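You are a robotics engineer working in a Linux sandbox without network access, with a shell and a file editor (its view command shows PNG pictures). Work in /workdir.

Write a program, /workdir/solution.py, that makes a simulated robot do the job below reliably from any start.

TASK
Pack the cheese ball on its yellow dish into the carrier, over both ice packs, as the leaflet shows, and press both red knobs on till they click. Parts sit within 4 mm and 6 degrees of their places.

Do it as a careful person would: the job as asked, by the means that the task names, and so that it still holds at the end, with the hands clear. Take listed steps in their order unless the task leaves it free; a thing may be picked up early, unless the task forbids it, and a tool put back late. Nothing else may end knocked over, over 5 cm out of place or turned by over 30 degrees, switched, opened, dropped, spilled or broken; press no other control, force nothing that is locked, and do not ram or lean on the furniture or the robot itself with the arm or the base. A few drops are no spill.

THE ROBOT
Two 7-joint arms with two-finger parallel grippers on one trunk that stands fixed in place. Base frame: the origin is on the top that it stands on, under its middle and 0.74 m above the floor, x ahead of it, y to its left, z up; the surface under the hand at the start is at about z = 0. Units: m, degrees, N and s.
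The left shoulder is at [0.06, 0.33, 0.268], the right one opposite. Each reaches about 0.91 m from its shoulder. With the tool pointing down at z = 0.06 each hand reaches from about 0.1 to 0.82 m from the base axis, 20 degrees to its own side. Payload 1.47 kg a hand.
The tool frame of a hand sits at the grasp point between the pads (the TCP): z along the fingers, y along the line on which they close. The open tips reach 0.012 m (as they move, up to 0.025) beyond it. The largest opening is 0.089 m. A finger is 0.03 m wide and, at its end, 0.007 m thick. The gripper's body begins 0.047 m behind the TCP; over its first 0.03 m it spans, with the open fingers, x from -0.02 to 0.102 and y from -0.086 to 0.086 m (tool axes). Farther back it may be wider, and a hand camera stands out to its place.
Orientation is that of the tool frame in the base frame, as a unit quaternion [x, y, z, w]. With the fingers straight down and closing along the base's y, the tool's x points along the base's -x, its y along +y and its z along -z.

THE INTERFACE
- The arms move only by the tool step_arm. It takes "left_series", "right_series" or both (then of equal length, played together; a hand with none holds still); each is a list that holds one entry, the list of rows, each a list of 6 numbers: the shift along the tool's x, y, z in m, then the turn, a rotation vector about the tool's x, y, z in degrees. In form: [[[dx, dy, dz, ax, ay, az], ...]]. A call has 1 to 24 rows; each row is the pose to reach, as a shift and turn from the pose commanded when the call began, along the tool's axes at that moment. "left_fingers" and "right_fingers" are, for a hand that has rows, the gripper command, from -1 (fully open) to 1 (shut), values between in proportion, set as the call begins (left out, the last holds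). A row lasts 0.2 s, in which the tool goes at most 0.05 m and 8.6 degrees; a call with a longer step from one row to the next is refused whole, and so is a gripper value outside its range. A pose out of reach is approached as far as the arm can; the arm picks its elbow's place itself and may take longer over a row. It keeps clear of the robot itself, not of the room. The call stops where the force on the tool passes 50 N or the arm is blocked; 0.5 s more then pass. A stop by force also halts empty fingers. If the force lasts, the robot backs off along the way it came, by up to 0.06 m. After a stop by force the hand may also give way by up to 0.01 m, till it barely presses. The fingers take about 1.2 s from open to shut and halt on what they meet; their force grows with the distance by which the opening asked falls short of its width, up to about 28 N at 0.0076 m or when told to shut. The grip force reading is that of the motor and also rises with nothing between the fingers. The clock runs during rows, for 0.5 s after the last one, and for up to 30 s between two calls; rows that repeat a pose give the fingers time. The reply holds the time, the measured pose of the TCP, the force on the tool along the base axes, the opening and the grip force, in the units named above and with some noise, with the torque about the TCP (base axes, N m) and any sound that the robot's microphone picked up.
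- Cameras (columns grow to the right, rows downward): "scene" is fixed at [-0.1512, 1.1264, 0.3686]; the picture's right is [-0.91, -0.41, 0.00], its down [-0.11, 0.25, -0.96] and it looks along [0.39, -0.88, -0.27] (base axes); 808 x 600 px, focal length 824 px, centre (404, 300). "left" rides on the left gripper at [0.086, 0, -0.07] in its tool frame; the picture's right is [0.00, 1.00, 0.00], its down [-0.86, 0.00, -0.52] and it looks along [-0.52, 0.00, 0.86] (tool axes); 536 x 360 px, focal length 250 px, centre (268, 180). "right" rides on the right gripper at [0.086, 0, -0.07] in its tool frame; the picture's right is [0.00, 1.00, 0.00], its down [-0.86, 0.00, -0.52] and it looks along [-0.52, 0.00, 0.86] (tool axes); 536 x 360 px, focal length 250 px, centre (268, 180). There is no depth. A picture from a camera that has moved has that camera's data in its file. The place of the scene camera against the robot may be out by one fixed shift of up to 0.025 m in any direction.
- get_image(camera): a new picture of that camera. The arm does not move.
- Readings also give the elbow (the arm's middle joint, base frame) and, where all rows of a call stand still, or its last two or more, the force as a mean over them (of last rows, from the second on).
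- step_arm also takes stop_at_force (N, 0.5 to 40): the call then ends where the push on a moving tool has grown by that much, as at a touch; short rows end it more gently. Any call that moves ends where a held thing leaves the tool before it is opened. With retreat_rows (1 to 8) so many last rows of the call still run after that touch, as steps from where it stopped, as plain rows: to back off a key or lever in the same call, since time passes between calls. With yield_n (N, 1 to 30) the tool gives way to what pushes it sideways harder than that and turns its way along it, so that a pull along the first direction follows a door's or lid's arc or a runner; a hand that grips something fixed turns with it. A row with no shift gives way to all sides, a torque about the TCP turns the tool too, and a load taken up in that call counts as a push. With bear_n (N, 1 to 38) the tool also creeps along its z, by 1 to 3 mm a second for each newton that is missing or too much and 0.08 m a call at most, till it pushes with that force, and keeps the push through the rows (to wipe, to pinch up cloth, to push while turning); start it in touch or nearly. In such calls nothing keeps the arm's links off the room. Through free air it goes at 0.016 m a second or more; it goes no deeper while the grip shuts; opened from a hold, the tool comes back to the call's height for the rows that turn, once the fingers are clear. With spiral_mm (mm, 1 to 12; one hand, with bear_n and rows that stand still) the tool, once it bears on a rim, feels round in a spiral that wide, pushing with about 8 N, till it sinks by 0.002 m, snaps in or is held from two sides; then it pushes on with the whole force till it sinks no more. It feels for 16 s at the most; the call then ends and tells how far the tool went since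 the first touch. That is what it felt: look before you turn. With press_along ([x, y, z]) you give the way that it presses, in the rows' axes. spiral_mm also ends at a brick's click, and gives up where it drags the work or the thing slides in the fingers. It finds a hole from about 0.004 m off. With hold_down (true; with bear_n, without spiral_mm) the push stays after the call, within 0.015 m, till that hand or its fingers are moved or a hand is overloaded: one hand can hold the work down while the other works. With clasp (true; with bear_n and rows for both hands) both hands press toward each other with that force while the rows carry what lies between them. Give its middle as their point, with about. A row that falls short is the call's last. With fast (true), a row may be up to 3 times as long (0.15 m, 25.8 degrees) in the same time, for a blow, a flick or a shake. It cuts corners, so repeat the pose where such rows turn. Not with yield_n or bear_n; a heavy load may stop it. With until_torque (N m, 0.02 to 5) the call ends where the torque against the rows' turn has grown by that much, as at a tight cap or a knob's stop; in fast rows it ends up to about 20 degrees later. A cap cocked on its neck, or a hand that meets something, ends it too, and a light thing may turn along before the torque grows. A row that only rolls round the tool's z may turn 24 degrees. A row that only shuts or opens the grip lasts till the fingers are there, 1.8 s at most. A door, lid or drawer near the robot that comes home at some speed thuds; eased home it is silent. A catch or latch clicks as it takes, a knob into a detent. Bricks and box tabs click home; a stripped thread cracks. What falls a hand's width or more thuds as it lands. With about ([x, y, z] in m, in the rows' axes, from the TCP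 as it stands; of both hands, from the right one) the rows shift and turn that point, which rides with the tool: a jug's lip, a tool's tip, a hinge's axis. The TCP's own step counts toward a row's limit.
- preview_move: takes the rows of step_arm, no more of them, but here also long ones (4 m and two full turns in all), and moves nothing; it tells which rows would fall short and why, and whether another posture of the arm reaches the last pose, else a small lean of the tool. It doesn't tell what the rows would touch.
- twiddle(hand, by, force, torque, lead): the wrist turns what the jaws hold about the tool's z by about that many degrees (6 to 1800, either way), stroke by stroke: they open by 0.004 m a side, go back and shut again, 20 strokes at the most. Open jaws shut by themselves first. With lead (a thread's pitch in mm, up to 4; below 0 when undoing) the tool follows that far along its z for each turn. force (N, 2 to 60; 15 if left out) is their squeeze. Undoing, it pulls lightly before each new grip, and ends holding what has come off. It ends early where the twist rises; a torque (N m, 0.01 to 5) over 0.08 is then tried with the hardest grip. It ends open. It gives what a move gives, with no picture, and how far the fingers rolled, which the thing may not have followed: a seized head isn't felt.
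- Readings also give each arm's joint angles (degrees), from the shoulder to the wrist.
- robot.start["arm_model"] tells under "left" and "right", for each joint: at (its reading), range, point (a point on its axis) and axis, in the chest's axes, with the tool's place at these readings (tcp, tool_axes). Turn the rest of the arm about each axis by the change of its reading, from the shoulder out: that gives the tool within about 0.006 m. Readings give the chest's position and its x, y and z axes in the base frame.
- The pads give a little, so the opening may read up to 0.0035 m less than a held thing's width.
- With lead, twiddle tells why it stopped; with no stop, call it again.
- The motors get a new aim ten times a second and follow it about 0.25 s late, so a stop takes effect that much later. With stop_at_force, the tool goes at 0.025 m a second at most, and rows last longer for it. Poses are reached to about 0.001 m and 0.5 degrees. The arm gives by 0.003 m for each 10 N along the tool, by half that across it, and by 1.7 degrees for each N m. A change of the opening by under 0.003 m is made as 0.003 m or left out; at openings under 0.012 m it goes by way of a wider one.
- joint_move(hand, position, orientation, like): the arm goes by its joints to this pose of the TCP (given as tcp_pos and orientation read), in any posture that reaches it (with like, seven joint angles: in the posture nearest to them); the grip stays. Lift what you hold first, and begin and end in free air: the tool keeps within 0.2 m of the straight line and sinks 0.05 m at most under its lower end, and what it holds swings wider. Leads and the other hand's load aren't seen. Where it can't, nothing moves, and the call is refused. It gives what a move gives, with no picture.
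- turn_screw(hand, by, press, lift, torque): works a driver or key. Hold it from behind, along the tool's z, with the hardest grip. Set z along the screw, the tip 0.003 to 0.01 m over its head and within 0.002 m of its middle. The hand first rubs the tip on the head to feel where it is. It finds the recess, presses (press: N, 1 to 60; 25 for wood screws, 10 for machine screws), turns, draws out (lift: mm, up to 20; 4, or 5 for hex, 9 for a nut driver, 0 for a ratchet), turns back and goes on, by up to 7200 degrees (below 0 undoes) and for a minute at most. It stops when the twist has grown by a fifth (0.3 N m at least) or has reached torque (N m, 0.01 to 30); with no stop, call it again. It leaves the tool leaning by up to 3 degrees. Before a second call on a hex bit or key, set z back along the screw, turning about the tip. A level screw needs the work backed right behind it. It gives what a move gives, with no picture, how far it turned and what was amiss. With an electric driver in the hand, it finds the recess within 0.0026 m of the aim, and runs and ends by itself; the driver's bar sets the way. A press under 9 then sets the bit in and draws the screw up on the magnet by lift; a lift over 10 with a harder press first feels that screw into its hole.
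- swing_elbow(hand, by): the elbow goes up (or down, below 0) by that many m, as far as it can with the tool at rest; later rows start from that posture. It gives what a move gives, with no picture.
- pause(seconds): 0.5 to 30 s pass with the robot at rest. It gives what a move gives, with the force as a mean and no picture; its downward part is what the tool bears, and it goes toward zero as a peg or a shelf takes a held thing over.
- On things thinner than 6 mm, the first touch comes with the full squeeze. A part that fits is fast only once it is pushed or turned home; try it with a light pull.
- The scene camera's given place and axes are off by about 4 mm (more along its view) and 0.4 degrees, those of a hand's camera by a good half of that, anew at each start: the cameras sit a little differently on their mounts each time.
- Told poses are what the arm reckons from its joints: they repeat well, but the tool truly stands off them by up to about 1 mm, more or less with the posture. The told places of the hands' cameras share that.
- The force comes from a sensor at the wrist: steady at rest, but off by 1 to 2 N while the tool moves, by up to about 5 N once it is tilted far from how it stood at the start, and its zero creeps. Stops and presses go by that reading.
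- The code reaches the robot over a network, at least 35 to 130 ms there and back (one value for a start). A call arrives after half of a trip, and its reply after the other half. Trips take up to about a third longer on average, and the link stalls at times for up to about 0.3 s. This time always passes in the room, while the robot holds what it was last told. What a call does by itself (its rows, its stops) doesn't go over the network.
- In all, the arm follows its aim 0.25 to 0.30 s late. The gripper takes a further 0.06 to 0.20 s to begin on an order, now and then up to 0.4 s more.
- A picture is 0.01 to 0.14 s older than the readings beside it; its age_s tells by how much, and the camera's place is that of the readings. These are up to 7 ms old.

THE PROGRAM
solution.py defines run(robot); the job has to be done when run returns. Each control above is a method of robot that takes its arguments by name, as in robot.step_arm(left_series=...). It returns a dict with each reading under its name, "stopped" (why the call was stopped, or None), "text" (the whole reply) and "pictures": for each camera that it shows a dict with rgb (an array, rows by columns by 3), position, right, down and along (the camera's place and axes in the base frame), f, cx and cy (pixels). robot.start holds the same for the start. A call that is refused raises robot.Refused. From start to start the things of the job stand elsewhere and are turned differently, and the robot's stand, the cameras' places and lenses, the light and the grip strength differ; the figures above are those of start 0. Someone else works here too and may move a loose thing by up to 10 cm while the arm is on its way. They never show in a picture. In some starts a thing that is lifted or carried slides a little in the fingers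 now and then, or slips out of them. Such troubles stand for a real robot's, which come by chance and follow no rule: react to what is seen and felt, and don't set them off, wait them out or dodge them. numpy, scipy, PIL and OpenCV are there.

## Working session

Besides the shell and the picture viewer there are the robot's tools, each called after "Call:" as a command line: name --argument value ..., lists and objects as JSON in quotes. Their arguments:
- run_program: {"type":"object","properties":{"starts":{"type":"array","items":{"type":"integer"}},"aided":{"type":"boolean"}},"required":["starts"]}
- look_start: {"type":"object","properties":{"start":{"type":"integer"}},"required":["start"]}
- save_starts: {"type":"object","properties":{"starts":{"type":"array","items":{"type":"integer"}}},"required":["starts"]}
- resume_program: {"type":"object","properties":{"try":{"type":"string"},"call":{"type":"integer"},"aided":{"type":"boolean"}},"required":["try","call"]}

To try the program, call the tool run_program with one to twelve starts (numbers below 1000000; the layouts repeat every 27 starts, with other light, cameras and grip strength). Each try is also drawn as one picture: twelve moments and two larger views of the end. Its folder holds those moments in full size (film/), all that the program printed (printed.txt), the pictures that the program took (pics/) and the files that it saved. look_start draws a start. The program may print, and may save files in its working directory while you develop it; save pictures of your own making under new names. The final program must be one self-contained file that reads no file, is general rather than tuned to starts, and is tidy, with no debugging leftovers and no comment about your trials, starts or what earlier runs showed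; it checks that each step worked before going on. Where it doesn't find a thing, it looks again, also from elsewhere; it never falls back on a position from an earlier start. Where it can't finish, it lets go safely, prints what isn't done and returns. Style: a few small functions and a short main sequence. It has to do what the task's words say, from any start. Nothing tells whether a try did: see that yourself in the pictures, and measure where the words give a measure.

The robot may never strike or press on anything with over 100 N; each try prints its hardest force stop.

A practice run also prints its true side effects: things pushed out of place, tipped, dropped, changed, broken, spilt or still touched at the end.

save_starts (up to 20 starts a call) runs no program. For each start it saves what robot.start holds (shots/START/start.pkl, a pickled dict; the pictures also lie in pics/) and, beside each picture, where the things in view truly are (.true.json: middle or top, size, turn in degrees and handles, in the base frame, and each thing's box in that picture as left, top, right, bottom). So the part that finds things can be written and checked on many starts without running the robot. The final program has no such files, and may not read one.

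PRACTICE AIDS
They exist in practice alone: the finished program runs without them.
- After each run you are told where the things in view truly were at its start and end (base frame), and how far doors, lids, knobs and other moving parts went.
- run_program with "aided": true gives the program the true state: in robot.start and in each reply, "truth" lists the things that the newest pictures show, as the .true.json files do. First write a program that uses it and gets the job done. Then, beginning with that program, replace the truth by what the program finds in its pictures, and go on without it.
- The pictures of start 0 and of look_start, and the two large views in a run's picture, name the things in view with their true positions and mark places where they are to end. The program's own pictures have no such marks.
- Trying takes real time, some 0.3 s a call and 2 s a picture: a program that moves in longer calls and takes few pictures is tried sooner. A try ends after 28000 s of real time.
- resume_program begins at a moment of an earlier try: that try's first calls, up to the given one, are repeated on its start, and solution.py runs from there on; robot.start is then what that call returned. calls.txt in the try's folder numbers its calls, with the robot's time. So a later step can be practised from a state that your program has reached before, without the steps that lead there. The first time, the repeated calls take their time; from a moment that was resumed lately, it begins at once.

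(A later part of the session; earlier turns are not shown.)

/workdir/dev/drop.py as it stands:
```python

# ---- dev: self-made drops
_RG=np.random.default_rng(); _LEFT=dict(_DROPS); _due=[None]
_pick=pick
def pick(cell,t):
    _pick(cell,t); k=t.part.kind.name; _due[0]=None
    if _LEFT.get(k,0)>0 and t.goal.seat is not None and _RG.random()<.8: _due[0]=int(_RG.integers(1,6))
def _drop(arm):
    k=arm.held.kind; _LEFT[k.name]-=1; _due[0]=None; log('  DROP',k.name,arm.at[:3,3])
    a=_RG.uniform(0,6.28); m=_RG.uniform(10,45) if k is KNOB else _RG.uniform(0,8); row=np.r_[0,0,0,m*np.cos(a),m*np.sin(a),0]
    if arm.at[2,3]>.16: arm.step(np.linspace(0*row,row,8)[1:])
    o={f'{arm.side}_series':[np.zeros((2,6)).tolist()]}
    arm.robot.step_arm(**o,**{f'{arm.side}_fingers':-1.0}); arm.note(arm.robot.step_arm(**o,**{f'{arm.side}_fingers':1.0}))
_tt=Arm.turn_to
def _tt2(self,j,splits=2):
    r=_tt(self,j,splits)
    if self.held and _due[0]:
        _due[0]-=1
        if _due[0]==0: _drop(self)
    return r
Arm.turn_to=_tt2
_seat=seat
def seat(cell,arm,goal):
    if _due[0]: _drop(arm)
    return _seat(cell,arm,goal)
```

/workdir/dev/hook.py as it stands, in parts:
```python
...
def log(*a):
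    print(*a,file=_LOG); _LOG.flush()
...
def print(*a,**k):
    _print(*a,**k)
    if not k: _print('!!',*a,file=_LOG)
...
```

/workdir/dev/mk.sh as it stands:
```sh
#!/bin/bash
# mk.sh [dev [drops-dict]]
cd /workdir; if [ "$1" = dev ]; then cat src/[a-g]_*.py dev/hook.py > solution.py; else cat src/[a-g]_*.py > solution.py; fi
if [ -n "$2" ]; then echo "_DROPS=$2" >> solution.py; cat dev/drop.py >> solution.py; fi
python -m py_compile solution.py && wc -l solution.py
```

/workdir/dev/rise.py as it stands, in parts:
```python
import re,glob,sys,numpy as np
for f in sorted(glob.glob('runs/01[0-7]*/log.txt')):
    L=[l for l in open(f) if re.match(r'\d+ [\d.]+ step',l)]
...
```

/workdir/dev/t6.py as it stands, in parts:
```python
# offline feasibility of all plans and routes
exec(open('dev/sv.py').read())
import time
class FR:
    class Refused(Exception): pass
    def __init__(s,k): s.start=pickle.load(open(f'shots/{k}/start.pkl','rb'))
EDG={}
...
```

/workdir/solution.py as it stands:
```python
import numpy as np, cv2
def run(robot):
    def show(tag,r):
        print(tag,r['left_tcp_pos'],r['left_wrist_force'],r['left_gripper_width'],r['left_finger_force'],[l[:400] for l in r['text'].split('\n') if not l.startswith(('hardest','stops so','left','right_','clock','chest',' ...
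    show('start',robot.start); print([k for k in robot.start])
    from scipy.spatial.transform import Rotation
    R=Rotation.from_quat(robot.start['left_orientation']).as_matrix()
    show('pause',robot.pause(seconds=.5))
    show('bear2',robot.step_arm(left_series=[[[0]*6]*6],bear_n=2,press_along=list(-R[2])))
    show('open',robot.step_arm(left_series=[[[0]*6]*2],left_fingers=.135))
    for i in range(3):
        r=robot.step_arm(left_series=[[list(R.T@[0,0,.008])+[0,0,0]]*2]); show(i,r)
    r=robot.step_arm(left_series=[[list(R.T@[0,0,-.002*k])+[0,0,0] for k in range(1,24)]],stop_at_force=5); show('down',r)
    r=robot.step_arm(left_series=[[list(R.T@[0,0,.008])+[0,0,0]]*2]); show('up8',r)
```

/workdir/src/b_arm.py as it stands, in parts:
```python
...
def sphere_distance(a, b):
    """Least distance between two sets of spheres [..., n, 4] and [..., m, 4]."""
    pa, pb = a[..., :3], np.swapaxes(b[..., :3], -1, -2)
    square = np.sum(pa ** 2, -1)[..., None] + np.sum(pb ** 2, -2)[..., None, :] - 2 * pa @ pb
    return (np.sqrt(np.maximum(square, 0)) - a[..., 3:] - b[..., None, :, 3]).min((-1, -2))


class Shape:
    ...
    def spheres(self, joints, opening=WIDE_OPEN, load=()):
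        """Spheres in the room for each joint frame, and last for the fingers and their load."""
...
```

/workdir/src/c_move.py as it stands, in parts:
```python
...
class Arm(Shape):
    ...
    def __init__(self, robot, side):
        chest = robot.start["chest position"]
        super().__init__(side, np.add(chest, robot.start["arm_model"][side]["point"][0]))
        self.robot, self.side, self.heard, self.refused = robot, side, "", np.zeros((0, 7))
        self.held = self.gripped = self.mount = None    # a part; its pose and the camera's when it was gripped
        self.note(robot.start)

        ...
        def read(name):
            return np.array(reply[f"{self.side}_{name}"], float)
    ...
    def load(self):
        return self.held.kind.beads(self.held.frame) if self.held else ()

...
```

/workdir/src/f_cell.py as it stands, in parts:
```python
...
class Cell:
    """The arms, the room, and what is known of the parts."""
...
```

```bash
cd /workdir; bash dev/mk.sh dev; cat dev/sv.py | head -30; cat > dev/ref.py <<'E'
exec(open('dev/sv.py').read())
import re,glob
class FR:
    class Refused(Exception): pass
    def __init__(s,k): s.start=pickle.load(open(f'shots/{k}/start.pkl','rb'))
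cell=Cell(FR(0)); A={a.side[0]:a for a in cell.arms}
def parts(side,q):
    a=A[side]; o=A['l' if side=='r' else 'r']
    g=a.spheres(np.array([q]),.035); og=o.spheres(PARKED)
    return [round(1000*float(sphere_distance(np.concatenate(g[i:j],1),np.vstack(x))[0])) for x in ([POLE],og[:1],og[1:3],og[3:]) for i,j in((1,4),(4,6),(6,8))]
rows=[]
for f in sorted(glob.glob('runs/01[0-7]*/log.txt')):
    for l in open(f):
        m=re.match(r'\d+ [\d.]+ join (\w) (\[[^\]]*\]) q (\[[^\]]*\])',l)
        if m: q=np.array(eval(m[3]),float); rows.append((f[5:-8],'ok',m[1],m[2],q,parts(m[1],q)))
        elif 'REFUSED' in l and 'like' in l:
            d=eval(l[l.index('{'):]); q=np.array(d['like']); rows.append((f[5:-8],'REF',d['hand'][0],np.round(d['position'],3),q,parts(d['hand'][0],q)))
seen=set()
for r in sorted(rows,key=lambda r:min(r[5][3:9]))[:400]:
    k=(r[0],r[1],tuple(np.round(r[4]/8)))
    if k in seen or (min(r[5][3:9])>85 and r[1]=='ok'): continue
    seen.add(k); print(r[0],r[1],r[2],r[3],np.round(r[4]).astype(int).tolist(),r[5])
print()
for r in rows:
    k=(r[0],r[1],tuple(np.round(r[4]/8)))
    if r[1]=='REF' and k not in seen: seen.add(k); print(r[0],r[1],r[2],r[3],np.round(r[4]).astype(int).tolist(),r[5])
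print('pole ok',sorted(min(r[5][:3]) for r in rows if r[1]=='ok')[:20])
E
python dev/ref.py
```

```text
1463 solution.py
import sys,pickle,json,numpy as np,cv2
sys.path.insert(0,'dev'); from truth import KIND
from rect import tile
def src(*names): 
    import glob
    return ''.join(open(f).read() for f in sorted(glob.glob('src/*.py')) if not names or f[4] in names)
exec(src())
np.set_printoptions(precision=3,suppress=True,linewidth=200)
class FA:
    def __init__(s,rd,side):
        s.side=side; s.held=None; s.heard=''; Arm.note(s,rd)
def mkview(sh): return View(sh['pic'],FA(sh['rd'],sh['side']))
def sv_truth(s,S=None):
    S=S or pickle.load(open(f'dev/sv/{s}.pkl','rb')); th={}
    for t in [t for sh in S for t in sh['truth']]+[t for c in('scene','left','right') for t in json.load(open(f'shots/{s}/pics/000_{c}.true.json'))['things']]:
        if t['name'] in KIND: th[(t['name'],tuple(t['centre']))]=t
    return [(KIND[t['name']],t['centre'][0],t['centre'][1],t['yaw']) for t in th.values()]
def survey(s):
    S=pickle.load(open(f'dev/sv/{s}.pkl','rb'))
    return [mkview(sh) for sh in S],sv_truth(s,S)
def draw(view,parts,sc=1.5,crop=None,gain=1.2):
    im=cv2.resize(np.clip(view.rgb[...,::-1]*gain,0,255).astype(np.uint8),None,fx=sc,fy=sc,interpolation=cv2.INTER_CUBIC)
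    for p in parts:
        for col,pts,sp,n in outline(view,[(c,carry(inv(view.camera)@(view.tool@p.frame if p.held else p.frame),k)) for c,k in p.kind.pieces]):
            o=edge_offsets(view,col,sp,n,3)
            for q,e in zip(sp,o): cv2.circle(im,tuple(np.round((q+.5)*sc-.5).astype(int).tolist()),0,(0,255,0) if abs(e)<1.2 else (0,255,255) if abs(e)<9 else (0,0,255),-1 if sc<1.5 else 2)
    if crop is not None:
        p=parts[0]; c=view.pixels(carry(inv(view.camera)@(view.tool@p.frame if p.held else p.frame),(0,0,.01)))*sc
        im=cv2.getRectSubPix(im,crop,tuple(c.tolist()))
    return im
014_start117 REF r [0.192 0.328 0.21 ] [68, 47, 21, 54, -15, 82, -155] [165, 226, 274, 238, 74, 30, 122, 10, 42, 176, 56, 162]
014_start117 REF r [0.194 0.328 0.21 ] [68, 47, 21, 54, -16, 82, -155] [165, 227, 275, 239, 75, 32, 122, 11, 44, 177, 56, 162]
017_start211 REF l [ 0.128 -0.212  0.23 ] [26, 33, 72, 97, -33, 75, 30] [187, 187, 216, 342, 89, 29, 215, 12, 27, 237, 99, 181]
017_start211 REF l [ 0.128 -0.212  0.23 ] [128, 23, -54, 98, 19, 70, -5] [86, 102, 216, 319, 89, 29, 204, 12, 27, 232, 99, 181]
017_start211 REF l [ 0.128 -0.212  0.23 ] [74, 15, 10, 98, -3, 67, 10] [149, 157, 216, 338, 89, 29, 206, 12, 27, 227, 99, 181]
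017_start201 ok r [0.1901, 0.3286, 0.2101] [54, 57, 60, 52, -47, 90, 54] [159, 254, 329, 241, 68, 30, 141, 15, 35, 197, 47, 155]
014_start114 ok l [0.1733, -0.2351, 0.2096] [58, 23, 26, 92, -11, 67, -89] [187, 196, 228, 316, 83, 16, 187, 23, 44, 214, 95, 182]
014_start114 ok l [0.1677, -0.233, 0.2102] [60, 22, 24, 93, -10, 66, -89] [180, 190, 225, 317, 80, 16, 188, 19, 40, 215, 95, 181]
013_start117 REF r [0.206 0.37  0.21 ] [71, 47, 14, 56, -11, 69, 5] [159, 223, 365, 229, 80, 42, 120, 19, 54, 180, 61, 163]
012_start0 ok r [0.2016, 0.3266, 0.2096] [57, 52, 46, 53, -34, 86, 90] [161, 250, 324, 247, 77, 58, 138, 20, 52, 190, 55, 161]
011_start2 ok l [0.2322, -0.3552, 0.2309] [80, 44, -8, 56, 9, 71, 161] [144, 216, 327, 241, 111, 59, 118, 22, 65, 171, 69, 154]
012_start0 ok l [0.2401, -0.2063, 0.2325] [72, 36, 7, 65, -13, 97, -28] [175, 219, 259, 281, 116, 73, 139, 22, 78, 174, 78, 186]
014_start114 ok l [0.2101, -0.3259, 0.2111] [62, 48, 31, 54, -23, 82, -13] [163, 243, 334, 249, 88, 39, 133, 23, 51, 184, 61, 163]
014_start117 REF r [0.192 0.328 0.21 ] [54, 56, 56, 52, -43, 89, -145] [159, 257, 274, 243, 74, 30, 144, 23, 42, 199, 55, 162]
014_start120 ok r [0.1937, 0.3261, 0.2095] [53, 56, 58, 54, -45, 89, 54] [160, 257, 324, 244, 69, 35, 146, 23, 43, 201, 56, 164]
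010_start0 ok r [0.202, 0.3267, 0.2098] [57, 52, 45, 52, -35, 86, 90] [161, 254, 333, 251, 88, 72, 140, 24, 63, 191, 58, 162]
013_start117 REF r [0.205 0.371 0.21 ] [64, 49, 27, 55, -22, 70, 10] [162, 235, 365, 234, 80, 42, 128, 24, 53, 186, 60, 163]
014_start114 ok l [0.1737, -0.2351, 0.1386] [61, 27, 20, 98, -11, 57, -89] [186, 195, 219, 280, 65, 24, 188, 52, 87, 234, 153, 254]
014_start117 ok r [0.2093, 0.325, 0.2098] [65, 48, 25, 53, -19, 82, 145] [163, 238, 331, 243, 86, 47, 129, 24, 56, 182, 66, 170]
014_start117 ok r [0.2105, 0.3235, 0.2098] [63, 47, 28, 55, -20, 82, 145] [164, 241, 326, 250, 87, 46, 133, 24, 53, 183, 64, 168]
013_start117 REF r [0.206 0.371 0.21 ] [63, 49, 30, 55, -24, 71, 10] [162, 238, 365, 235, 80, 42, 131, 25, 53, 188, 61, 163]
014_start117 ok r [0.2142, 0.3687, 0.2117] [62, 49, 32, 55, -26, 71, 12] [162, 240, 366, 239, 85, 45, 132, 25, 52, 188, 57, 158]
017_start201 ok r [0.2038, 0.3187, 0.2104] [55, 50, 46, 57, -34, 84, 50] [163, 252, 328, 256, 81, 44, 144, 25, 48, 193, 59, 161]
012_start2 ok l [0.2353, -0.3551, 0.2321] [80, 44, -10, 55, 10, 72, 160] [146, 220, 335, 246, 125, 73, 120, 26, 75, 170, 73, 153]
010_start0 ok r [0.2144, 0.3243, 0.2095] [59, 50, 38, 53, -28, 84, 87] [161, 251, 330, 251, 89, 73, 138, 27, 66, 189, 63, 166]
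012_start0 ok r [0.2145, 0.3248, 0.2095] [59, 50, 38, 53, -28, 84, 87] [161, 251, 330, 251, 89, 73, 138, 27, 66, 189, 63, 166]
012_start9 ok r [0.2087, 0.3692, 0.2096] [65, 48, 25, 56, -20, 70, 10] [163, 234, 365, 233, 80, 44, 129, 27, 57, 187, 65, 168]
013_start120 ok r [0.1932, 0.3242, 0.2101] [53, 56, 57, 54, -44, 89, 54] [160, 258, 322, 244, 70, 38, 147, 27, 48, 203, 62, 170]
013_start121 ok l [0.2036, -0.3004, 0.2316] [106, 33, -40, 81, 26, 65, 155] [103, 154, 267, 271, 100, 40, 147, 27, 41, 189, 80, 157]
012_start9 ok r [0.2124, 0.3664, 0.2117] [67, 47, 20, 56, -16, 70, 8] [164, 232, 366, 235, 86, 49, 127, 28, 61, 185, 67, 167]
014_start117 ok r [0.2146, 0.3019, 0.2104] [66, 40, 18, 64, -12, 78, -146] [172, 229, 265, 264, 92, 50, 138, 28, 56, 181, 70, 167]
011_start2 ok l [0.2352, -0.3559, 0.2319] [81, 44, -12, 56, 11, 71, 160] [144, 219, 334, 244, 124, 75, 120, 29, 78, 171, 77, 158]
013_start120 ok r [0.1926, 0.3252, 0.0914] [52, 58, 47, 68, -40, 71, 56] [159, 246, 299, 203, 35, 29, 165, 47, 124, 250, 167, 283]
014_start114 ok l [0.21, -0.3248, 0.2101] [64, 48, 26, 54, -19, 82, -15] [163, 241, 329, 243, 86, 42, 132, 29, 58, 185, 72, 174]
014_start120 ok r [0.2048, 0.3194, 0.2091] [55, 51, 46, 55, -34, 85, 50] [162, 257, 332, 256, 88, 53, 146, 30, 57, 195, 64, 164]
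011_start0 ok l [0.2435, -0.2093, 0.2332] [64, 38, 19, 63, -20, 99, -25] [174, 238, 267, 287, 126, 86, 147, 32, 89, 179, 84, 189]
012_start0 ok l [0.2431, -0.2088, 0.2333] [64, 38, 19, 63, -20, 99, -25] [174, 238, 267, 287, 126, 86, 147, 32, 89, 179, 84, 189]
014_start117 ok r [0.2122, 0.3241, 0.2102] [62, 48, 29, 54, -21, 82, 146] [163, 247, 331, 250, 94, 55, 136, 32, 63, 187, 72, 172]
012_start4 ok r [0.2289, 0.3025, 0.2095] [72, 40, 6, 63, -4, 78, -59] [170, 225, 315, 259, 102, 33, 134, 34, 73, 179, 82, 181]
013_start120 ok r [0.2051, 0.3186, 0.2105] [54, 50, 46, 57, -34, 85, 50] [164, 258, 327, 260, 90, 55, 149, 33, 59, 196, 67, 167]
013_start121 ok l [0.2318, -0.3514, 0.2323] [59, 46, 33, 58, -28, 73, -158] [165, 249, 307, 261, 107, 67, 142, 33, 65, 188, 61, 155]
014_start117 ok r [0.2112, 0.3697, 0.2099] [58, 52, 41, 54, -34, 74, 15] [160, 251, 368, 240, 86, 49, 140, 33, 59, 197, 64, 165]
016_start3 ok l [0.2049, -0.2755, 0.2106] [68, 32, 13, 77, -7, 72, -130] [183, 211, 241, 281, 85, 44, 153, 34, 52, 190, 82, 176]
013_start127 ok l [0.1853, -0.325, 0.2112] [70, 38, 10, 68, 3, 69, 116] [176, 221, 314, 261, 86, 46, 139, 35, 51, 184, 81, 170]
014_start120 ok r [0.1942, 0.3261, 0.0914] [52, 58, 47, 67, -40, 71, 55] [159, 248, 306, 206, 40, 35, 166, 49, 122, 249, 163, 278]
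017_start201 ok r [0.1904, 0.3291, 0.0913] [53, 58, 46, 66, -40, 71, 55] [159, 247, 309, 203, 39, 35, 163, 48, 121, 246, 160, 277]
011_start0 ok r [0.2156, 0.3234, 0.2108] [61, 48, 30, 54, -22, 82, 85] [163, 251, 334, 254, 101, 87, 139, 36, 81, 188, 75, 174]
012_start4 ok r [0.2301, 0.301, 0.2101] [71, 39, 7, 65, -5, 76, -59] [174, 227, 318, 263, 104, 36, 137, 39, 76, 182, 85, 183]
013_start121 ok l [0.2367, -0.3554, 0.2318] [56, 50, 42, 54, -36, 76, -155] [163, 259, 315, 261, 113, 74, 147, 36, 70, 194, 60, 152]
011_start0 ok l [0.2486, -0.2107, 0.2329] [69, 40, 9, 59, -13, 100, -22] [173, 239, 270, 278, 132, 103, 140, 37, 97, 176, 95, 194]
013_start121 ok l [0.2134, -0.2995, 0.2345] [96, 30, -27, 81, 18, 63, 157] [133, 174, 276, 282, 109, 51, 152, 37, 52, 188, 86, 159]
013_start127 ok l [0.1862, -0.3212, 0.2111] [73, 37, 5, 70, 6, 69, 115] [172, 215, 308, 259, 84, 48, 139, 37, 55, 185, 87, 178]
013_start119 ok l [0.2152, -0.211, 0.2096] [74, 18, 5, 98, -13, 64, -88] [168, 178, 225, 323, 101, 46, 198, 38, 75, 225, 115, 204]
013_start120 ok r [0.273, 0.2214, 0.3016] [58, 33, 25, 61, -22, 96, 30] [179, 254, 334, 344, 191, 140, 178, 38, 97, 186, 76, 144]
013_start121 ok l [0.2043, -0.3006, 0.1146] [98, 37, -26, 91, 24, 48, 155] [106, 150, 219, 212, 56, 38, 143, 50, 108, 230, 168, 269]
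013_start123 ok r [0.2036, 0.2803, 0.2105] [72, 33, 7, 75, -4, 73, 110] [180, 209, 287, 275, 87, 71, 147, 38, 63, 187, 83, 183]
017_start211 ok l [0.1938, -0.1939, 0.2132] [33, 30, 57, 93, -29, 79, 26] [187, 221, 220, 337, 104, 76, 211, 38, 69, 234, 110, 205]
011_start0 ok r [0.2283, 0.32, 0.2101] [62, 48, 27, 53, -20, 83, 83] [163, 252, 334, 255, 107, 94, 139, 39, 89, 188, 81, 178]
013_start119 ok l [0.2104, -0.2121, 0.2116] [66, 19, 14, 97, -16, 66, -84] [179, 188, 228, 324, 102, 45, 198, 39, 79, 224, 114, 206]
013_start127 ok l [0.2483, -0.2683, 0.2768] [70, 33, 4, 64, -2, 84, 94] [183, 238, 325, 316, 165, 132, 160, 39, 101, 179, 87, 153]
017_start211 ok l [0.2178, -0.1899, 0.2756] [76, 13, -1, 92, -3, 75, 9] [188, 199, 267, 376, 169, 112, 223, 39, 82, 228, 91, 164]
017_start211 ok l [0.1945, -0.1949, 0.2142] [30, 32, 61, 92, -31, 80, 28] [187, 229, 227, 343, 111, 78, 216, 40, 71, 237, 109, 201]
011_start3 ok l [0.2222, -0.2847, 0.2104] [68, 35, 12, 72, -7, 74, 15] [179, 221, 307, 275, 96, 50, 148, 41, 60, 187, 84, 178]
014_start117 ok r [0.2189, 0.3623, 0.1117] [68, 65, 26, 39, -24, 80, 144] [142, 242, 327, 170, 68, 60, 129, 41, 127, 221, 152, 265]
017_start200 ok l [0.2165, -0.2109, 0.2113] [64, 19, 16, 97, -17, 66, -85] [182, 191, 228, 326, 105, 49, 200, 41, 81, 225, 115, 205]
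017_start211 ok l [0.0635, -0.1226, 0.2798] [38, -8, 49, 114, 6, 71, -4] [121, 79, 107, 427, 175, 76, 309, 91, 41, 314, 143, 214]
017_start202 ok l [0.2007, -0.2938, 0.2328] [90, 20, -15, 98, 13, 44, 160] [153, 168, 251, 309, 101, 42, 191, 51, 49, 223, 120, 175]
012_start11 ok l [0.2236, -0.214, 0.211] [62, 20, 18, 96, -18, 66, -85] [187, 196, 234, 324, 106, 49, 198, 43, 83, 224, 115, 206]
012_start2 ok l [0.1542, -0.1613, 0.2098] [82, 8, 4, 111, -17, 64, -77] [125, 117, 153, 354, 101, 75, 240, 43, 67, 262, 148, 221]
013_start127 ok l [0.1869, -0.3214, 0.0939] [70, 43, 10, 80, 3, 53, 115] [170, 207, 271, 205, 51, 43, 150, 56, 125, 235, 178, 286]
014_start117 ok r [0.2121, 0.3759, 0.0942] [61, 56, 31, 63, -30, 58, 15] [156, 236, 346, 186, 48, 43, 145, 47, 124, 235, 158, 272]
017_start202 ok l [0.2018, -0.2941, 0.1361] [88, 27, -12, 104, 18, 31, 155] [139, 155, 211, 255, 69, 43, 182, 78, 101, 247, 183, 260]
013_start123 ok r [0.217, 0.2734, 0.2101] [71, 32, 7, 76, -4, 72, 108] [185, 213, 292, 282, 99, 82, 153, 44, 71, 189, 88, 183]
016_start1 ok l [0.0106, -0.1696, 0.2109] [73, 8, 24, 112, -3, 61, -142] [85, 59, 51, 350, 86, 57, 249, 46, 44, 275, 173, 250]
017_start200 ok l [0.2151, -0.2125, 0.2099] [68, 19, 11, 97, -14, 65, -86] [179, 189, 231, 323, 105, 46, 198, 44, 82, 224, 117, 207]
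012_start4 ok r [0.2288, 0.3018, 0.0907] [70, 45, 7, 75, -5, 60, -58] [167, 223, 282, 209, 83, 45, 153, 71, 148, 234, 183, 295]
013_start127 ok r [0.0969, 0.1743, 0.2096] [52, 9, 36, 111, -6, 62, 45] [139, 120, 162, 360, 98, 60, 242, 45, 55, 262, 144, 220]
013_start127 ok r [0.0991, 0.1706, 0.2101] [74, 7, 13, 111, -2, 62, 41] [127, 116, 164, 361, 101, 60, 245, 45, 54, 264, 144, 217]
016_start1 ok l [0.0105, -0.1694, 0.1261] [75, 14, 22, 118, -7, 49, -140] [73, 49, 51, 306, 59, 51, 232, 45, 53, 282, 216, 308]
016_start19 ok l [0.0192, -0.1675, 0.2101] [95, 6, 0, 112, 0, 61, -145] [84, 61, 53, 358, 95, 57, 257, 49, 45, 279, 168, 239]
016_start19 ok l [0.0189, -0.1672, 0.2101] [88, 6, 7, 112, -1, 61, -144] [87, 63, 54, 359, 95, 57, 256, 49, 45, 278, 167, 238]
017_start205 ok l [0.2355, -0.3137, 0.2353] [39, 44, 57, 73, -39, 71, -164] [179, 278, 294, 313, 125, 72, 193, 45, 70, 221, 86, 158]
017_start211 ok l [0.1043, -0.1368, 0.2085] [18, 3, 68, 119, -3, 60, -32] [143, 106, 117, 386, 128, 45, 274, 80, 62, 291, 175, 244]
012_start0 ok r [0.2049, 0.1606, 0.2092] [65, 12, 18, 108, -26, 67, -68] [153, 151, 190, 343, 107, 77, 226, 46, 92, 250, 144, 231]
012_start2 ok l [0.1536, -0.1602, 0.2093] [80, 8, 6, 112, -18, 64, -77] [126, 115, 148, 353, 101, 82, 241, 46, 73, 264, 154, 229]
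012_start4 ok l [0.2139, -0.3389, 0.2117] [69, 44, 9, 57, 3, 74, 115] [168, 243, 344, 256, 115, 73, 136, 46, 79, 184, 94, 173]
016_start1 ok l [0.0095, -0.169, 0.2102] [60, 9, 38, 112, -6, 62, -140] [90, 59, 48, 351, 87, 60, 248, 47, 46, 273, 175, 252]
016_start19 ok r [0.0998, 0.1706, 0.2107] [82, 7, 4, 111, -1, 62, -139] [127, 119, 94, 360, 101, 62, 244, 46, 55, 264, 144, 217]
016_start3 ok l [0.2219, -0.2832, 0.2099] [68, 35, 11, 72, -7, 74, 15] [179, 224, 309, 277, 102, 59, 149, 46, 69, 188, 90, 182]
016_start3 ok l [0.2225, -0.2846, 0.2104] [66, 35, 14, 72, -8, 74, 15] [179, 227, 310, 280, 103, 57, 151, 46, 66, 189, 88, 178]
017_start202 ok l [0.2011, -0.2944, 0.2329] [99, 21, -26, 97, 19, 45, 156] [141, 160, 257, 308, 109, 46, 188, 51, 49, 220, 118, 168]
017_start211 ok l [0.105, -0.1345, 0.2027] [65, 2, 20, 119, -1, 60, -34] [137, 106, 118, 381, 125, 46, 271, 79, 66, 290, 176, 248]
017_start211 ok l [0.1045, -0.1356, 0.2027] [72, 2, 13, 119, -1, 60, -35] [135, 106, 118, 380, 125, 46, 271, 79, 66, 290, 176, 248]
010_start0 ok r [0.2053, 0.3445, 0.0907] [59, 60, 38, 57, -34, 73, 91] [153, 246, 307, 188, 54, 59, 149, 47, 136, 237, 164, 282]
012_start0 ok r [0.2061, 0.3444, 0.0916] [59, 60, 38, 57, -34, 73, 90] [153, 246, 308, 188, 54, 59, 149, 47, 136, 237, 164, 282]
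012_start0 ok r [0.2068, 0.1593, 0.2123] [44, 14, 41, 107, -30, 70, -65] [170, 158, 191, 352, 112, 76, 230, 47, 91, 251, 140, 226]
012_start9 ok r [0.2102, 0.3771, 0.0934] [67, 54, 19, 64, -19, 55, 10] [157, 225, 343, 177, 48, 47, 135, 48, 133, 229, 168, 282]
013_start119 ok l [0.2117, -0.2122, 0.1406] [77, 22, 1, 103, -13, 55, -85] [160, 171, 215, 288, 80, 47, 193, 53, 108, 238, 158, 259]
016_start19 ok r [0.0987, 0.1696, 0.2102] [88, 7, -2, 112, 0, 61, -140] [122, 114, 91, 358, 99, 63, 245, 47, 59, 266, 148, 223]
016_start19 ok l [0.0391, -0.168, 0.2104] [69, 7, 24, 112, -4, 62, 155] [104, 81, 114, 358, 95, 73, 249, 47, 57, 271, 158, 228]
017_start211 ok l [0.104, -0.1364, 0.2087] [29, 2, 56, 119, -2, 60, -34] [142, 109, 120, 387, 130, 47, 274, 81, 66, 291, 175, 244]
012_start6 ok r [0.0732, 0.1662, 0.2095] [59, 7, 31, 113, -4, 61, -115] [122, 98, 88, 362, 100, 56, 249, 48, 55, 270, 154, 226]
012_start6 ok r [0.0757, 0.1663, 0.2099] [63, 7, 26, 113, -3, 61, -117] [124, 103, 89, 360, 99, 57, 248, 48, 57, 269, 154, 227]
< truncated lines 135-209 >
..., 63, 283, 160, 212]
014_start114 ok r [0.1687, 0.2014, 0.2115] [60, 21, 18, 93, 1, 73, 51] [194, 212, 215, 330, 112, 67, 199, 63, 73, 222, 125, 202]
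014_start117 ok r [0.2412, 0.269, 0.2109] [65, 33, 12, 75, -8, 73, -138] [180, 235, 262, 292, 123, 85, 163, 63, 93, 197, 107, 192]
016_start19 ok r [0.0898, 0.1538, 0.2101] [40, 6, 48, 116, -5, 61, -150] [137, 105, 73, 372, 112, 87, 259, 63, 78, 279, 164, 241]
016_start19 ok r [0.0897, 0.1532, 0.2104] [55, 4, 33, 116, -3, 61, -151] [129, 99, 71, 375, 115, 86, 262, 63, 76, 281, 164, 237]
016_start19 ok r [0.0987, 0.1694, 0.091] [86, 16, 0, 120, 0, 43, -140] [103, 93, 79, 295, 72, 63, 225, 65, 93, 282, 218, 314]
017_start210 ok r [0.1372, 0.165, 0.2106] [63, 7, 19, 112, -2, 61, 23] [155, 146, 178, 368, 116, 77, 248, 63, 75, 266, 151, 224]
017_start211 ok l [0.1223, -0.1664, 0.1847] [40, 12, 45, 114, -10, 58, 30] [162, 138, 162, 353, 98, 69, 243, 63, 81, 268, 162, 244]
010_start1 ok r [0.2028, 0.1601, 0.2093] [63, 9, 12, 109, -2, 62, -68] [188, 195, 201, 371, 148, 64, 246, 90, 90, 263, 164, 233]
011_start0 ok l [0.2425, -0.2092, 0.1162] [69, 40, 9, 77, -16, 81, -25] [173, 221, 240, 233, 88, 87, 152, 64, 139, 216, 168, 285]
012_start0 ok l [0.2422, -0.2087, 0.1157] [69, 40, 9, 77, -16, 81, -25] [173, 221, 240, 233, 88, 87, 152, 64, 139, 216, 168, 285]
012_start2 ok r [0.0595, 0.1502, 0.2099] [66, 3, 24, 116, -1, 61, 147] [117, 84, 107, 376, 115, 92, 266, 64, 75, 285, 167, 232]
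013_start110 ok r [0.0505, 0.1507, 0.2099] [50, 4, 42, 116, -4, 61, 150] [114, 76, 102, 374, 112, 89, 266, 64, 72, 285, 171, 235]
013_start110 ok r [0.054, 0.1528, 0.2097] [78, 3, 13, 116, -1, 60, 148] [110, 77, 105, 374, 112, 87, 267, 64, 70, 286, 169, 232]
014_start117 ok r [0.1619, 0.1382, 0.2094] [59, 3, 19, 117, -1, 60, -27] [169, 154, 161, 388, 147, 64, 269, 96, 93, 285, 174, 251]
014_start120 ok l [0.2319, -0.3377, 0.2113] [65, 46, 14, 55, -2, 76, 115] [165, 258, 351, 261, 129, 94, 146, 64, 100, 193, 112, 189]
016_start19 ok r [0.1097, 0.1529, 0.2096] [79, 4, 6, 115, -1, 61, 145] [134, 115, 133, 374, 116, 100, 259, 64, 82, 278, 159, 230]
016_start3 ok l [0.2393, -0.2953, 0.2104] [54, 43, 33, 64, -22, 79, 54] [170, 266, 327, 284, 123, 97, 165, 64, 97, 204, 102, 189]
017_start204 ok l [0.1134, -0.1612, 0.2316] [54, 3, 34, 115, -13, 61, -102] [130, 98, 103, 382, 122, 73, 266, 64, 66, 282, 161, 217]
017_start205 ok l [0.2939, -0.3301, 0.2318] [87, 44, -31, 60, 25, 72, 160] [138, 227, 339, 253, 170, 126, 129, 64, 128, 177, 113, 188]
011_start2 ok l [0.2185, -0.0572, 0.344] [57, 22, 20, 71, -12, 124, -73] [191, 247, 214, 391, 232, 170, 217, 65, 130, 210, 81, 194]
012_start6 ok r [0.167, 0.2033, 0.0935] [62, 28, 16, 102, 0, 57, 50] [185, 199, 190, 273, 84, 65, 198, 87, 134, 252, 201, 300]
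014_start120 ok l [0.2342, -0.3359, 0.2121] [64, 46, 16, 56, -3, 75, 115] [165, 259, 348, 260, 126, 91, 148, 65, 99, 196, 113, 191]
017_start211 ok l [0.1228, -0.1659, 0.1851] [104, 9, -23, 114, 4, 57, 20] [129, 132, 168, 348, 101, 71, 241, 65, 79, 267, 160, 240]
017_start211 ok l [0.1357, -0.1503, 0.2343] [20, 7, 64, 112, -7, 66, 11] [170, 146, 170, 392, 138, 66, 264, 65, 78, 275, 145, 219]
010_start1 ok r [0.1969, 0.1606, 0.2098] [44, 10, 32, 109, -6, 62, -65] [197, 198, 204, 376, 151, 66, 251, 92, 90, 266, 164, 233]
013_start114 ok r [0.1697, 0.1995, 0.0936] [62, 28, 16, 103, 1, 57, 50] [185, 197, 181, 272, 86, 66, 199, 89, 140, 254, 208, 307]
013_start121 ok l [0.2376, -0.3574, 0.1155] [58, 52, 30, 68, -30, 58, -155] [160, 246, 271, 211, 71, 66, 164, 66, 132, 243, 161, 271]
014_start114 ok l [0.2994, -0.2261, 0.2939] [62, 24, 11, 75, -15, 79, 80] [191, 248, 349, 363, 212, 192, 202, 66, 131, 207, 98, 150]
013_start121 ok r [0.1494, 0.1592, 0.2097] [69, 7, 12, 112, -1, 62, 33] [155, 150, 172, 367, 119, 82, 247, 67, 79, 266, 153, 227]
013_start123 ok l [0.1104, -0.1603, 0.1141] [48, 15, 41, 123, -27, 45, -90] [129, 82, 95, 322, 85, 67, 244, 75, 96, 288, 223, 304]
017_start211 ok l [0.114, -0.1062, 0.2773] [66, -8, 16, 117, 2, 70, -9] [161, 119, 129, 444, 195, 98, 317, 101, 67, 320, 143, 219]
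010_start1 ok r [0.1972, 0.1607, 0.0905] [60, 19, 15, 118, -7, 44, -64] [181, 168, 152, 311, 127, 68, 240, 121, 150, 286, 239, 334]
011_start1 ok r [0.1969, 0.1606, 0.2103] [44, 10, 32, 110, -6, 62, -65] [197, 196, 195, 375, 149, 68, 252, 95, 97, 268, 169, 240]
012_start2 ok l [0.1582, -0.1609, 0.2098] [78, 7, 2, 112, -3, 61, -89] [154, 152, 163, 366, 122, 80, 246, 68, 85, 266, 153, 225]
014_start125 ok l [0.2814, -0.3033, 0.2136] [66, 45, 10, 54, -8, 81, 140] [166, 261, 352, 271, 153, 119, 148, 68, 120, 191, 105, 196]
016_start19 ok r [0.1101, 0.1529, 0.211] [63, 4, 22, 116, -2, 60, 145] [138, 115, 132, 375, 117, 102, 261, 68, 86, 280, 163, 234]
016_start19 ok r [0.1197, 0.1697, 0.1118] [75, 15, 8, 118, -2, 47, 85] [131, 120, 137, 309, 80, 69, 228, 68, 114, 274, 203, 294]
017_start206 ok l [0.1688, -0.1315, 0.2322] [67, 9, 10, 104, 0, 77, 10] [181, 190, 177, 375, 148, 108, 240, 68, 99, 252, 143, 221]
017_start211 ok l [0.1028, -0.1154, 0.2808] [29, -10, 52, 115, 8, 72, 3] [134, 107, 131, 431, 185, 96, 308, 92, 68, 313, 138, 219]
013_start121 ok r [0.1439, 0.16, 0.2096] [58, 7, 23, 112, -3, 62, 35] [162, 153, 177, 371, 123, 84, 250, 69, 81, 267, 154, 225]
013_start124 ok r [0.2195, 0.2312, 0.2105] [60, 24, 17, 90, -8, 68, -5] [190, 222, 260, 321, 122, 88, 193, 69, 90, 219, 124, 208]
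014_start117 ok r [0.2877, 0.2956, 0.2054] [50, 53, 46, 52, -35, 88, -105] [164, 295, 324, 284, 149, 69, 180, 86, 104, 197, 100, 208]
014_start125 ok l [0.1701, -0.1319, 0.2322] [66, 9, 11, 104, 0, 77, 10] [182, 191, 178, 376, 148, 108, 240, 69, 99, 252, 143, 221]
016_start10 ok r [0.209, 0.1615, 0.2106] [60, 9, 14, 109, -2, 62, -60] [194, 202, 206, 374, 156, 69, 249, 98, 94, 265, 168, 239]
016_start3 ok l [0.2218, -0.2832, 0.091] [68, 40, 9, 83, -7, 58, 15] [173, 218, 292, 228, 84, 69, 165, 79, 141, 236, 184, 291]
016_start8 ok r [0.2262, 0.0306, 0.207] [55, 16, 37, 114, -45, 100, 147] [121, 94, 137, 316, 94, 156, 223, 69, 168, 263, 200, 315]
017_start202 ok r [0.1394, 0.1574, 0.2099] [72, 6, 9, 113, -1, 61, 36] [153, 146, 172, 370, 122, 82, 251, 69, 80, 270, 156, 226]
017_start208 ok r [0.1007, 0.1703, 0.0909] [83, 17, 2, 120, -1, 44, -139] [109, 98, 78, 292, 76, 69, 224, 69, 104, 282, 224, 324]
017_start208 ok l [0.1926, -0.3265, 0.0945] [48, 56, 45, 70, -29, 65, 110] [164, 268, 287, 233, 74, 69, 195, 87, 139, 239, 181, 285]
017_start209 ok r [0.1857, 0.2581, 0.0937] [67, 29, 10, 104, 0, 39, 150] [180, 189, 202, 261, 82, 69, 198, 90, 138, 260, 207, 302]
017_start209 ok r [0.2009, 0.264, 0.2107] [66, 22, 10, 94, 1, 56, 148] [196, 209, 264, 317, 114, 75, 194, 69, 78, 223, 128, 200]
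017_start211 ok l [0.1277, -0.1561, 0.1995] [70, 7, 12, 114, -1, 61, 53] [149, 138, 152, 362, 113, 79, 248, 69, 83, 269, 161, 237]
011_start1 ok r [0.1972, 0.1604, 0.091] [60, 19, 15, 118, -7, 45, -64] [181, 168, 150, 311, 128, 70, 240, 121, 152, 286, 240, 336]
013_start125 ok r [0.2264, 0.383, 0.0947] [70, 63, 11, 44, -1, 68, 118] [147, 245, 347, 171, 80, 80, 136, 70, 154, 229, 179, 285]
014_start117 ok r [0.2653, 0.2987, 0.2134] [58, 45, 26, 58, -18, 81, -133] [166, 269, 300, 278, 138, 80, 160, 70, 107, 201, 111, 194]
016_start10 ok r [0.2639, 0.0321, 0.2068] [25, 33, 72, 111, -60, 113, 154] [186, 130, 168, 320, 98, 167, 228, 70, 176, 264, 191, 313]
017_start201 ok l [0.2301, -0.3387, 0.2108] [57, 49, 31, 54, -15, 77, 120] [163, 274, 352, 268, 128, 92, 160, 70, 99, 206, 110, 187]
017_start203 ok l [0.2129, -0.2448, 0.2315] [64, 18, 11, 96, 2, 58, 145] [201, 212, 271, 342, 136, 92, 210, 70, 84, 230, 132, 192]
017_start207 ok r [0.0663, 0.1427, 0.2101] [96, 2, -7, 118, 0, 60, -86] [116, 82, 107, 377, 118, 77, 271, 70, 75, 291, 174, 238]
017_start210 ok l [0.2338, -0.2342, 0.2099] [59, 25, 18, 88, -8, 68, 10] [188, 228, 275, 321, 126, 84, 191, 70, 89, 217, 122, 201]
011_start1 ok r [0.2029, 0.1606, 0.2099] [62, 9, 12, 109, -2, 62, -69] [193, 201, 204, 373, 155, 71, 248, 97, 96, 264, 168, 237]
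012_start2 ok l [0.1576, -0.1606, 0.2096] [65, 7, 15, 112, -5, 62, -88] [162, 156, 162, 369, 126, 85, 249, 71, 90, 267, 155, 227]
013_start119 ok r [0.1477, 0.1842, 0.0914] [71, 20, 10, 115, -5, 45, 100] [145, 140, 145, 288, 78, 73, 216, 71, 132, 270, 211, 308]
013_start125 ok l [0.1688, -0.1303, 0.2318] [66, 8, 11, 105, 0, 77, 10] [181, 190, 175, 380, 152, 110, 245, 71, 102, 256, 143, 223]
013_start126 ok r [0.0686, 0.1439, 0.2096] [61, 2, 28, 118, -1, 60, -85] [121, 85, 109, 380, 119, 78, 272, 71, 75, 290, 174, 237]
013_start126 ok r [0.0779, 0.1438, 0.2099] [77, 2, 11, 118, -1, 61, -86] [123, 90, 108, 379, 121, 82, 271, 71, 80, 289, 173, 239]
016_start8 ok r [0.2271, 0.0302, 0.2076] [26, 35, 75, 112, -58, 116, 158] [174, 109, 139, 313, 96, 159, 224, 71, 170, 263, 190, 315]
017_start205 ok l [0.234, -0.3165, 0.1354] [38, 50, 54, 81, -45, 60, -160] [179, 274, 256, 278, 88, 71, 214, 82, 113, 235, 153, 248]
017_start207 ok r [0.0724, 0.144, 0.2101] [106, 2, -18, 118, 0, 60, -86] [119, 87, 112, 378, 120, 79, 271, 71, 77, 290, 173, 237]
013_start124 ok r [0.2224, 0.2236, 0.2101] [61, 22, 15, 92, -6, 67, -7] [193, 220, 258, 328, 129, 93, 199, 72, 92, 223, 129, 208]
013_start125 ok l [0.2808, -0.3007, 0.2158] [66, 45, 9, 54, -6, 82, 139] [166, 263, 347, 272, 155, 121, 150, 72, 123, 192, 104, 200]
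017_start202 ok r [0.1398, 0.1552, 0.211] [77, 5, 4, 114, 0, 61, 34] [151, 141, 168, 374, 125, 86, 255, 72, 83, 273, 159, 229]
017_start206 ok l [0.1704, -0.1327, 0.2324] [59, 9, 18, 104, -1, 77, 11] [187, 196, 181, 380, 153, 113, 243, 72, 102, 254, 143, 221]
017_start211 ok l [0.1328, -0.1491, 0.21] [38, 5, 45, 115, -5, 61, 85] [158, 136, 158, 382, 128, 87, 263, 72, 82, 279, 161, 225]
012_start0 ok r [0.2504, 0.2634, 0.214] [54, 34, 27, 76, -17, 74, -4] [177, 253, 304, 306, 130, 92, 178, 73, 96, 209, 112, 196]
013_start122 ok l [0.2173, -0.2443, 0.2323] [60, 18, 15, 96, 1, 58, 145] [198, 218, 273, 346, 141, 97, 214, 73, 89, 233, 135, 193]
016_start8 ok l [0.2397, -0.2333, 0.2093] [62, 25, 14, 88, -6, 68, -134] [190, 225, 230, 318, 126, 92, 189, 73, 94, 216, 125, 204]
017_start204 ok r [0.2107, 0.2791, 0.2107] [62, 31, 15, 80, 2, 67, 105] [182, 236, 293, 299, 116, 88, 173, 73, 88, 206, 120, 196]
017_start211 ok r [0.2086, 0.2791, 0.2106] [63, 30, 13, 80, 3, 67, 105] [183, 236, 298, 304, 124, 93, 175, 73, 91, 206, 120, 191]
017_start211 ok l [0.1333, -0.1489, 0.2102] [35, 6, 48, 115, -5, 61, 85] [161, 138, 155, 380, 126, 87, 261, 73, 84, 278, 162, 228]
017_start211 ok l [0.1779, -0.1568, 0.2469] [30, 8, 49, 108, -6, 67, 21] [188, 185, 206, 394, 156, 109, 260, 73, 94, 269, 137, 209]
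017_start211 ok l [0.1323, -0.1491, 0.21] [36, 6, 47, 115, -4, 61, 85] [161, 138, 154, 380, 126, 86, 261, 73, 83, 277, 162, 228]
014_start114 ok r [0.1685, 0.2008, 0.0936] [61, 28, 16, 102, 0, 57, 50] [185, 204, 193, 277, 93, 74, 201, 96, 141, 254, 205, 302]
016_start10 ok r [0.2606, 0.0299, 0.2073] [61, 15, 26, 114, -46, 96, 144] [134, 116, 166, 318, 97, 170, 224, 74, 181, 262, 205, 320]
016_start15 ok r [0.2107, 0.2779, 0.211] [61, 30, 16, 81, 2, 67, 105] [183, 236, 291, 304, 119, 89, 177, 74, 88, 208, 121, 193]
017_start204 ok l [0.1144, -0.1609, 0.1353] [57, 11, 31, 123, -21, 47, -95] [123, 83, 92, 332, 90, 74, 249, 76, 102, 288, 215, 294]
017_start206 ok r [0.2257, 0.3663, 0.2124] [61, 48, 21, 56, 2, 68, -62] [163, 267, 364, 257, 126, 74, 156, 78, 98, 207, 126, 188]
017_start211 ok l [0.1329, -0.1488, 0.2099] [52, 4, 30, 115, -3, 61, 83] [156, 137, 160, 382, 130, 90, 263, 74, 84, 279, 161, 225]
012_start2 ok r [0.0589, 0.1515, 0.0912] [77, 14, 13, 124, -4, 42, 150] [95, 63, 82, 305, 83, 82, 238, 75, 103, 294, 236, 328]
013_start125 ok l [0.2822, -0.3032, 0.214] [65, 46, 11, 53, -8, 82, 140] [165, 266, 350, 271, 156, 123, 151, 75, 126, 195, 104, 203]
014_start117 ok r [0.172, 0.1599, 0.2103] [56, 8, 23, 111, -4, 62, 20] [173, 169, 188, 370, 131, 96, 248, 75, 91, 265, 156, 228]
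016_start10 ok r [0.212, 0.1883, 0.2094] [62, 15, 14, 102, -4, 64, -14] [194, 203, 220, 348, 131, 79, 222, 75, 98, 242, 144, 223]
016_start3 ok r [0.0989, 0.1436, 0.2101] [115, 2, -30, 118, 1, 60, 140] [130, 104, 120, 382, 125, 107, 271, 75, 91, 289, 171, 238]
016_start3 ok r [0.1026, 0.1408, 0.2104] [101, 2, -16, 118, 0, 60, 140] [132, 105, 121, 381, 124, 107, 270, 75, 91, 288, 171, 239]
017_start200 ok r [0.1468, 0.187, 0.0909] [72, 21, 8, 114, -4, 46, 100] [148, 148, 147, 284, 81, 79, 214, 75, 140, 269, 214, 313]
017_start205 ok r [0.2266, 0.2221, 0.2102] [58, 22, 18, 92, -7, 66, -5] [191, 226, 265, 333, 134, 95, 203, 75, 95, 225, 131, 206]
017_start211 ok l [0.0956, -0.139, 0.2096] [104, 1, -18, 118, 0, 60, -125] [131, 100, 74, 386, 128, 85, 274, 75, 80, 291, 170, 233]
017_start211 ok l [0.104, -0.1267, 0.2354] [26, -2, 58, 117, 1, 66, -58] [138, 110, 117, 401, 147, 75, 283, 80, 75, 295, 159, 230]
017_start211 ok l [0.0944, -0.139, 0.2102] [14, 5, 74, 118, -5, 61, -120] [143, 102, 69, 386, 125, 85, 272, 75, 82, 288, 172, 238]
017_start211 ok l [0.1797, -0.1433, 0.2511] [18, 6, 60, 110, -5, 68, -60] [185, 184, 188, 405, 169, 79, 271, 83, 75, 278, 141, 218]
017_start211 ok l [0.0955, -0.139, 0.21] [26, 2, 61, 118, -2, 60, -122] [136, 100, 73, 387, 127, 84, 274, 75, 79, 290, 171, 233]
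016_start19 ok r [0.0898, 0.1524, 0.1118] [67, 12, 20, 123, -6, 46, -150] [119, 87, 60, 322, 89, 84, 244, 76, 102, 288, 218, 311]
016_start19 ok r [0.185, 0.1449, 0.2476] [51, 4, 25, 110, -2, 67, -56] [187, 184, 192, 400, 168, 76, 267, 85, 76, 275, 144, 222]
016_start3 ok r [0.2701, 0.0275, 0.2071] [32, 22, 59, 113, -54, 104, 149] [168, 126, 173, 328, 105, 175, 230, 76, 182, 263, 199, 314]
016_start8 ok r [0.1851, 0.1761, 0.2093] [60, 11, 17, 107, -4, 63, -5] [184, 191, 202, 361, 133, 83, 236, 76, 98, 255, 151, 227]
016_start8 ok r [0.1864, 0.1758, 0.0909] [67, 20, 10, 115, -4, 45, -5] [167, 164, 176, 298, 105, 76, 224, 99, 152, 274, 221, 319]
017_start205 ok r [0.2239, 0.2234, 0.2097] [54, 23, 23, 92, -10, 67, -5] [189, 230, 260, 332, 132, 98, 204, 76, 98, 228, 132, 212]
017_start206 ok l [0.2803, -0.3024, 0.2129] [64, 45, 12, 54, -9, 81, 140] [166, 269, 356, 278, 163, 129, 155, 76, 130, 195, 99, 201]
017_start210 ok r [0.1291, 0.1427, 0.093] [76, 8, 6, 135, -5, 27, 11] [129, 79, 120, 341, 131, 76, 278, 135, 150, 325, 270, 346]
017_start211 ok l [0.0944, -0.1399, 0.2102] [14, 4, 73, 118, -5, 60, -120] [144, 105, 76, 387, 127, 84, 273, 76, 80, 289, 171, 234]
017_start211 ok l [0.0943, -0.1396, 0.2104] [27, 2, 59, 118, -3, 60, -122] [140, 105, 78, 388, 129, 85, 274, 76, 81, 290, 170, 233]

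013_start119 REF r [ 0.487 -0.168  0.21 ] [-69, 22, 96, 120, -24, 64, 30] [278, 461, 440, 534, 571, 553, 531, 490, 531, 474, 367, 418]
013_start125 REF r [ 0.238 -0.012  0.439] [89, 30, -60, 55, 25, 150, -3] [193, 281, 259, 436, 378, 333, 248, 208, 205, 223, 61, 169]
pole ok [29, 34, 48, 48, 49, 50, 50, 51, 51, 53, 53, 54, 54, 56, 57, 58, 59, 60, 61, 61]
```

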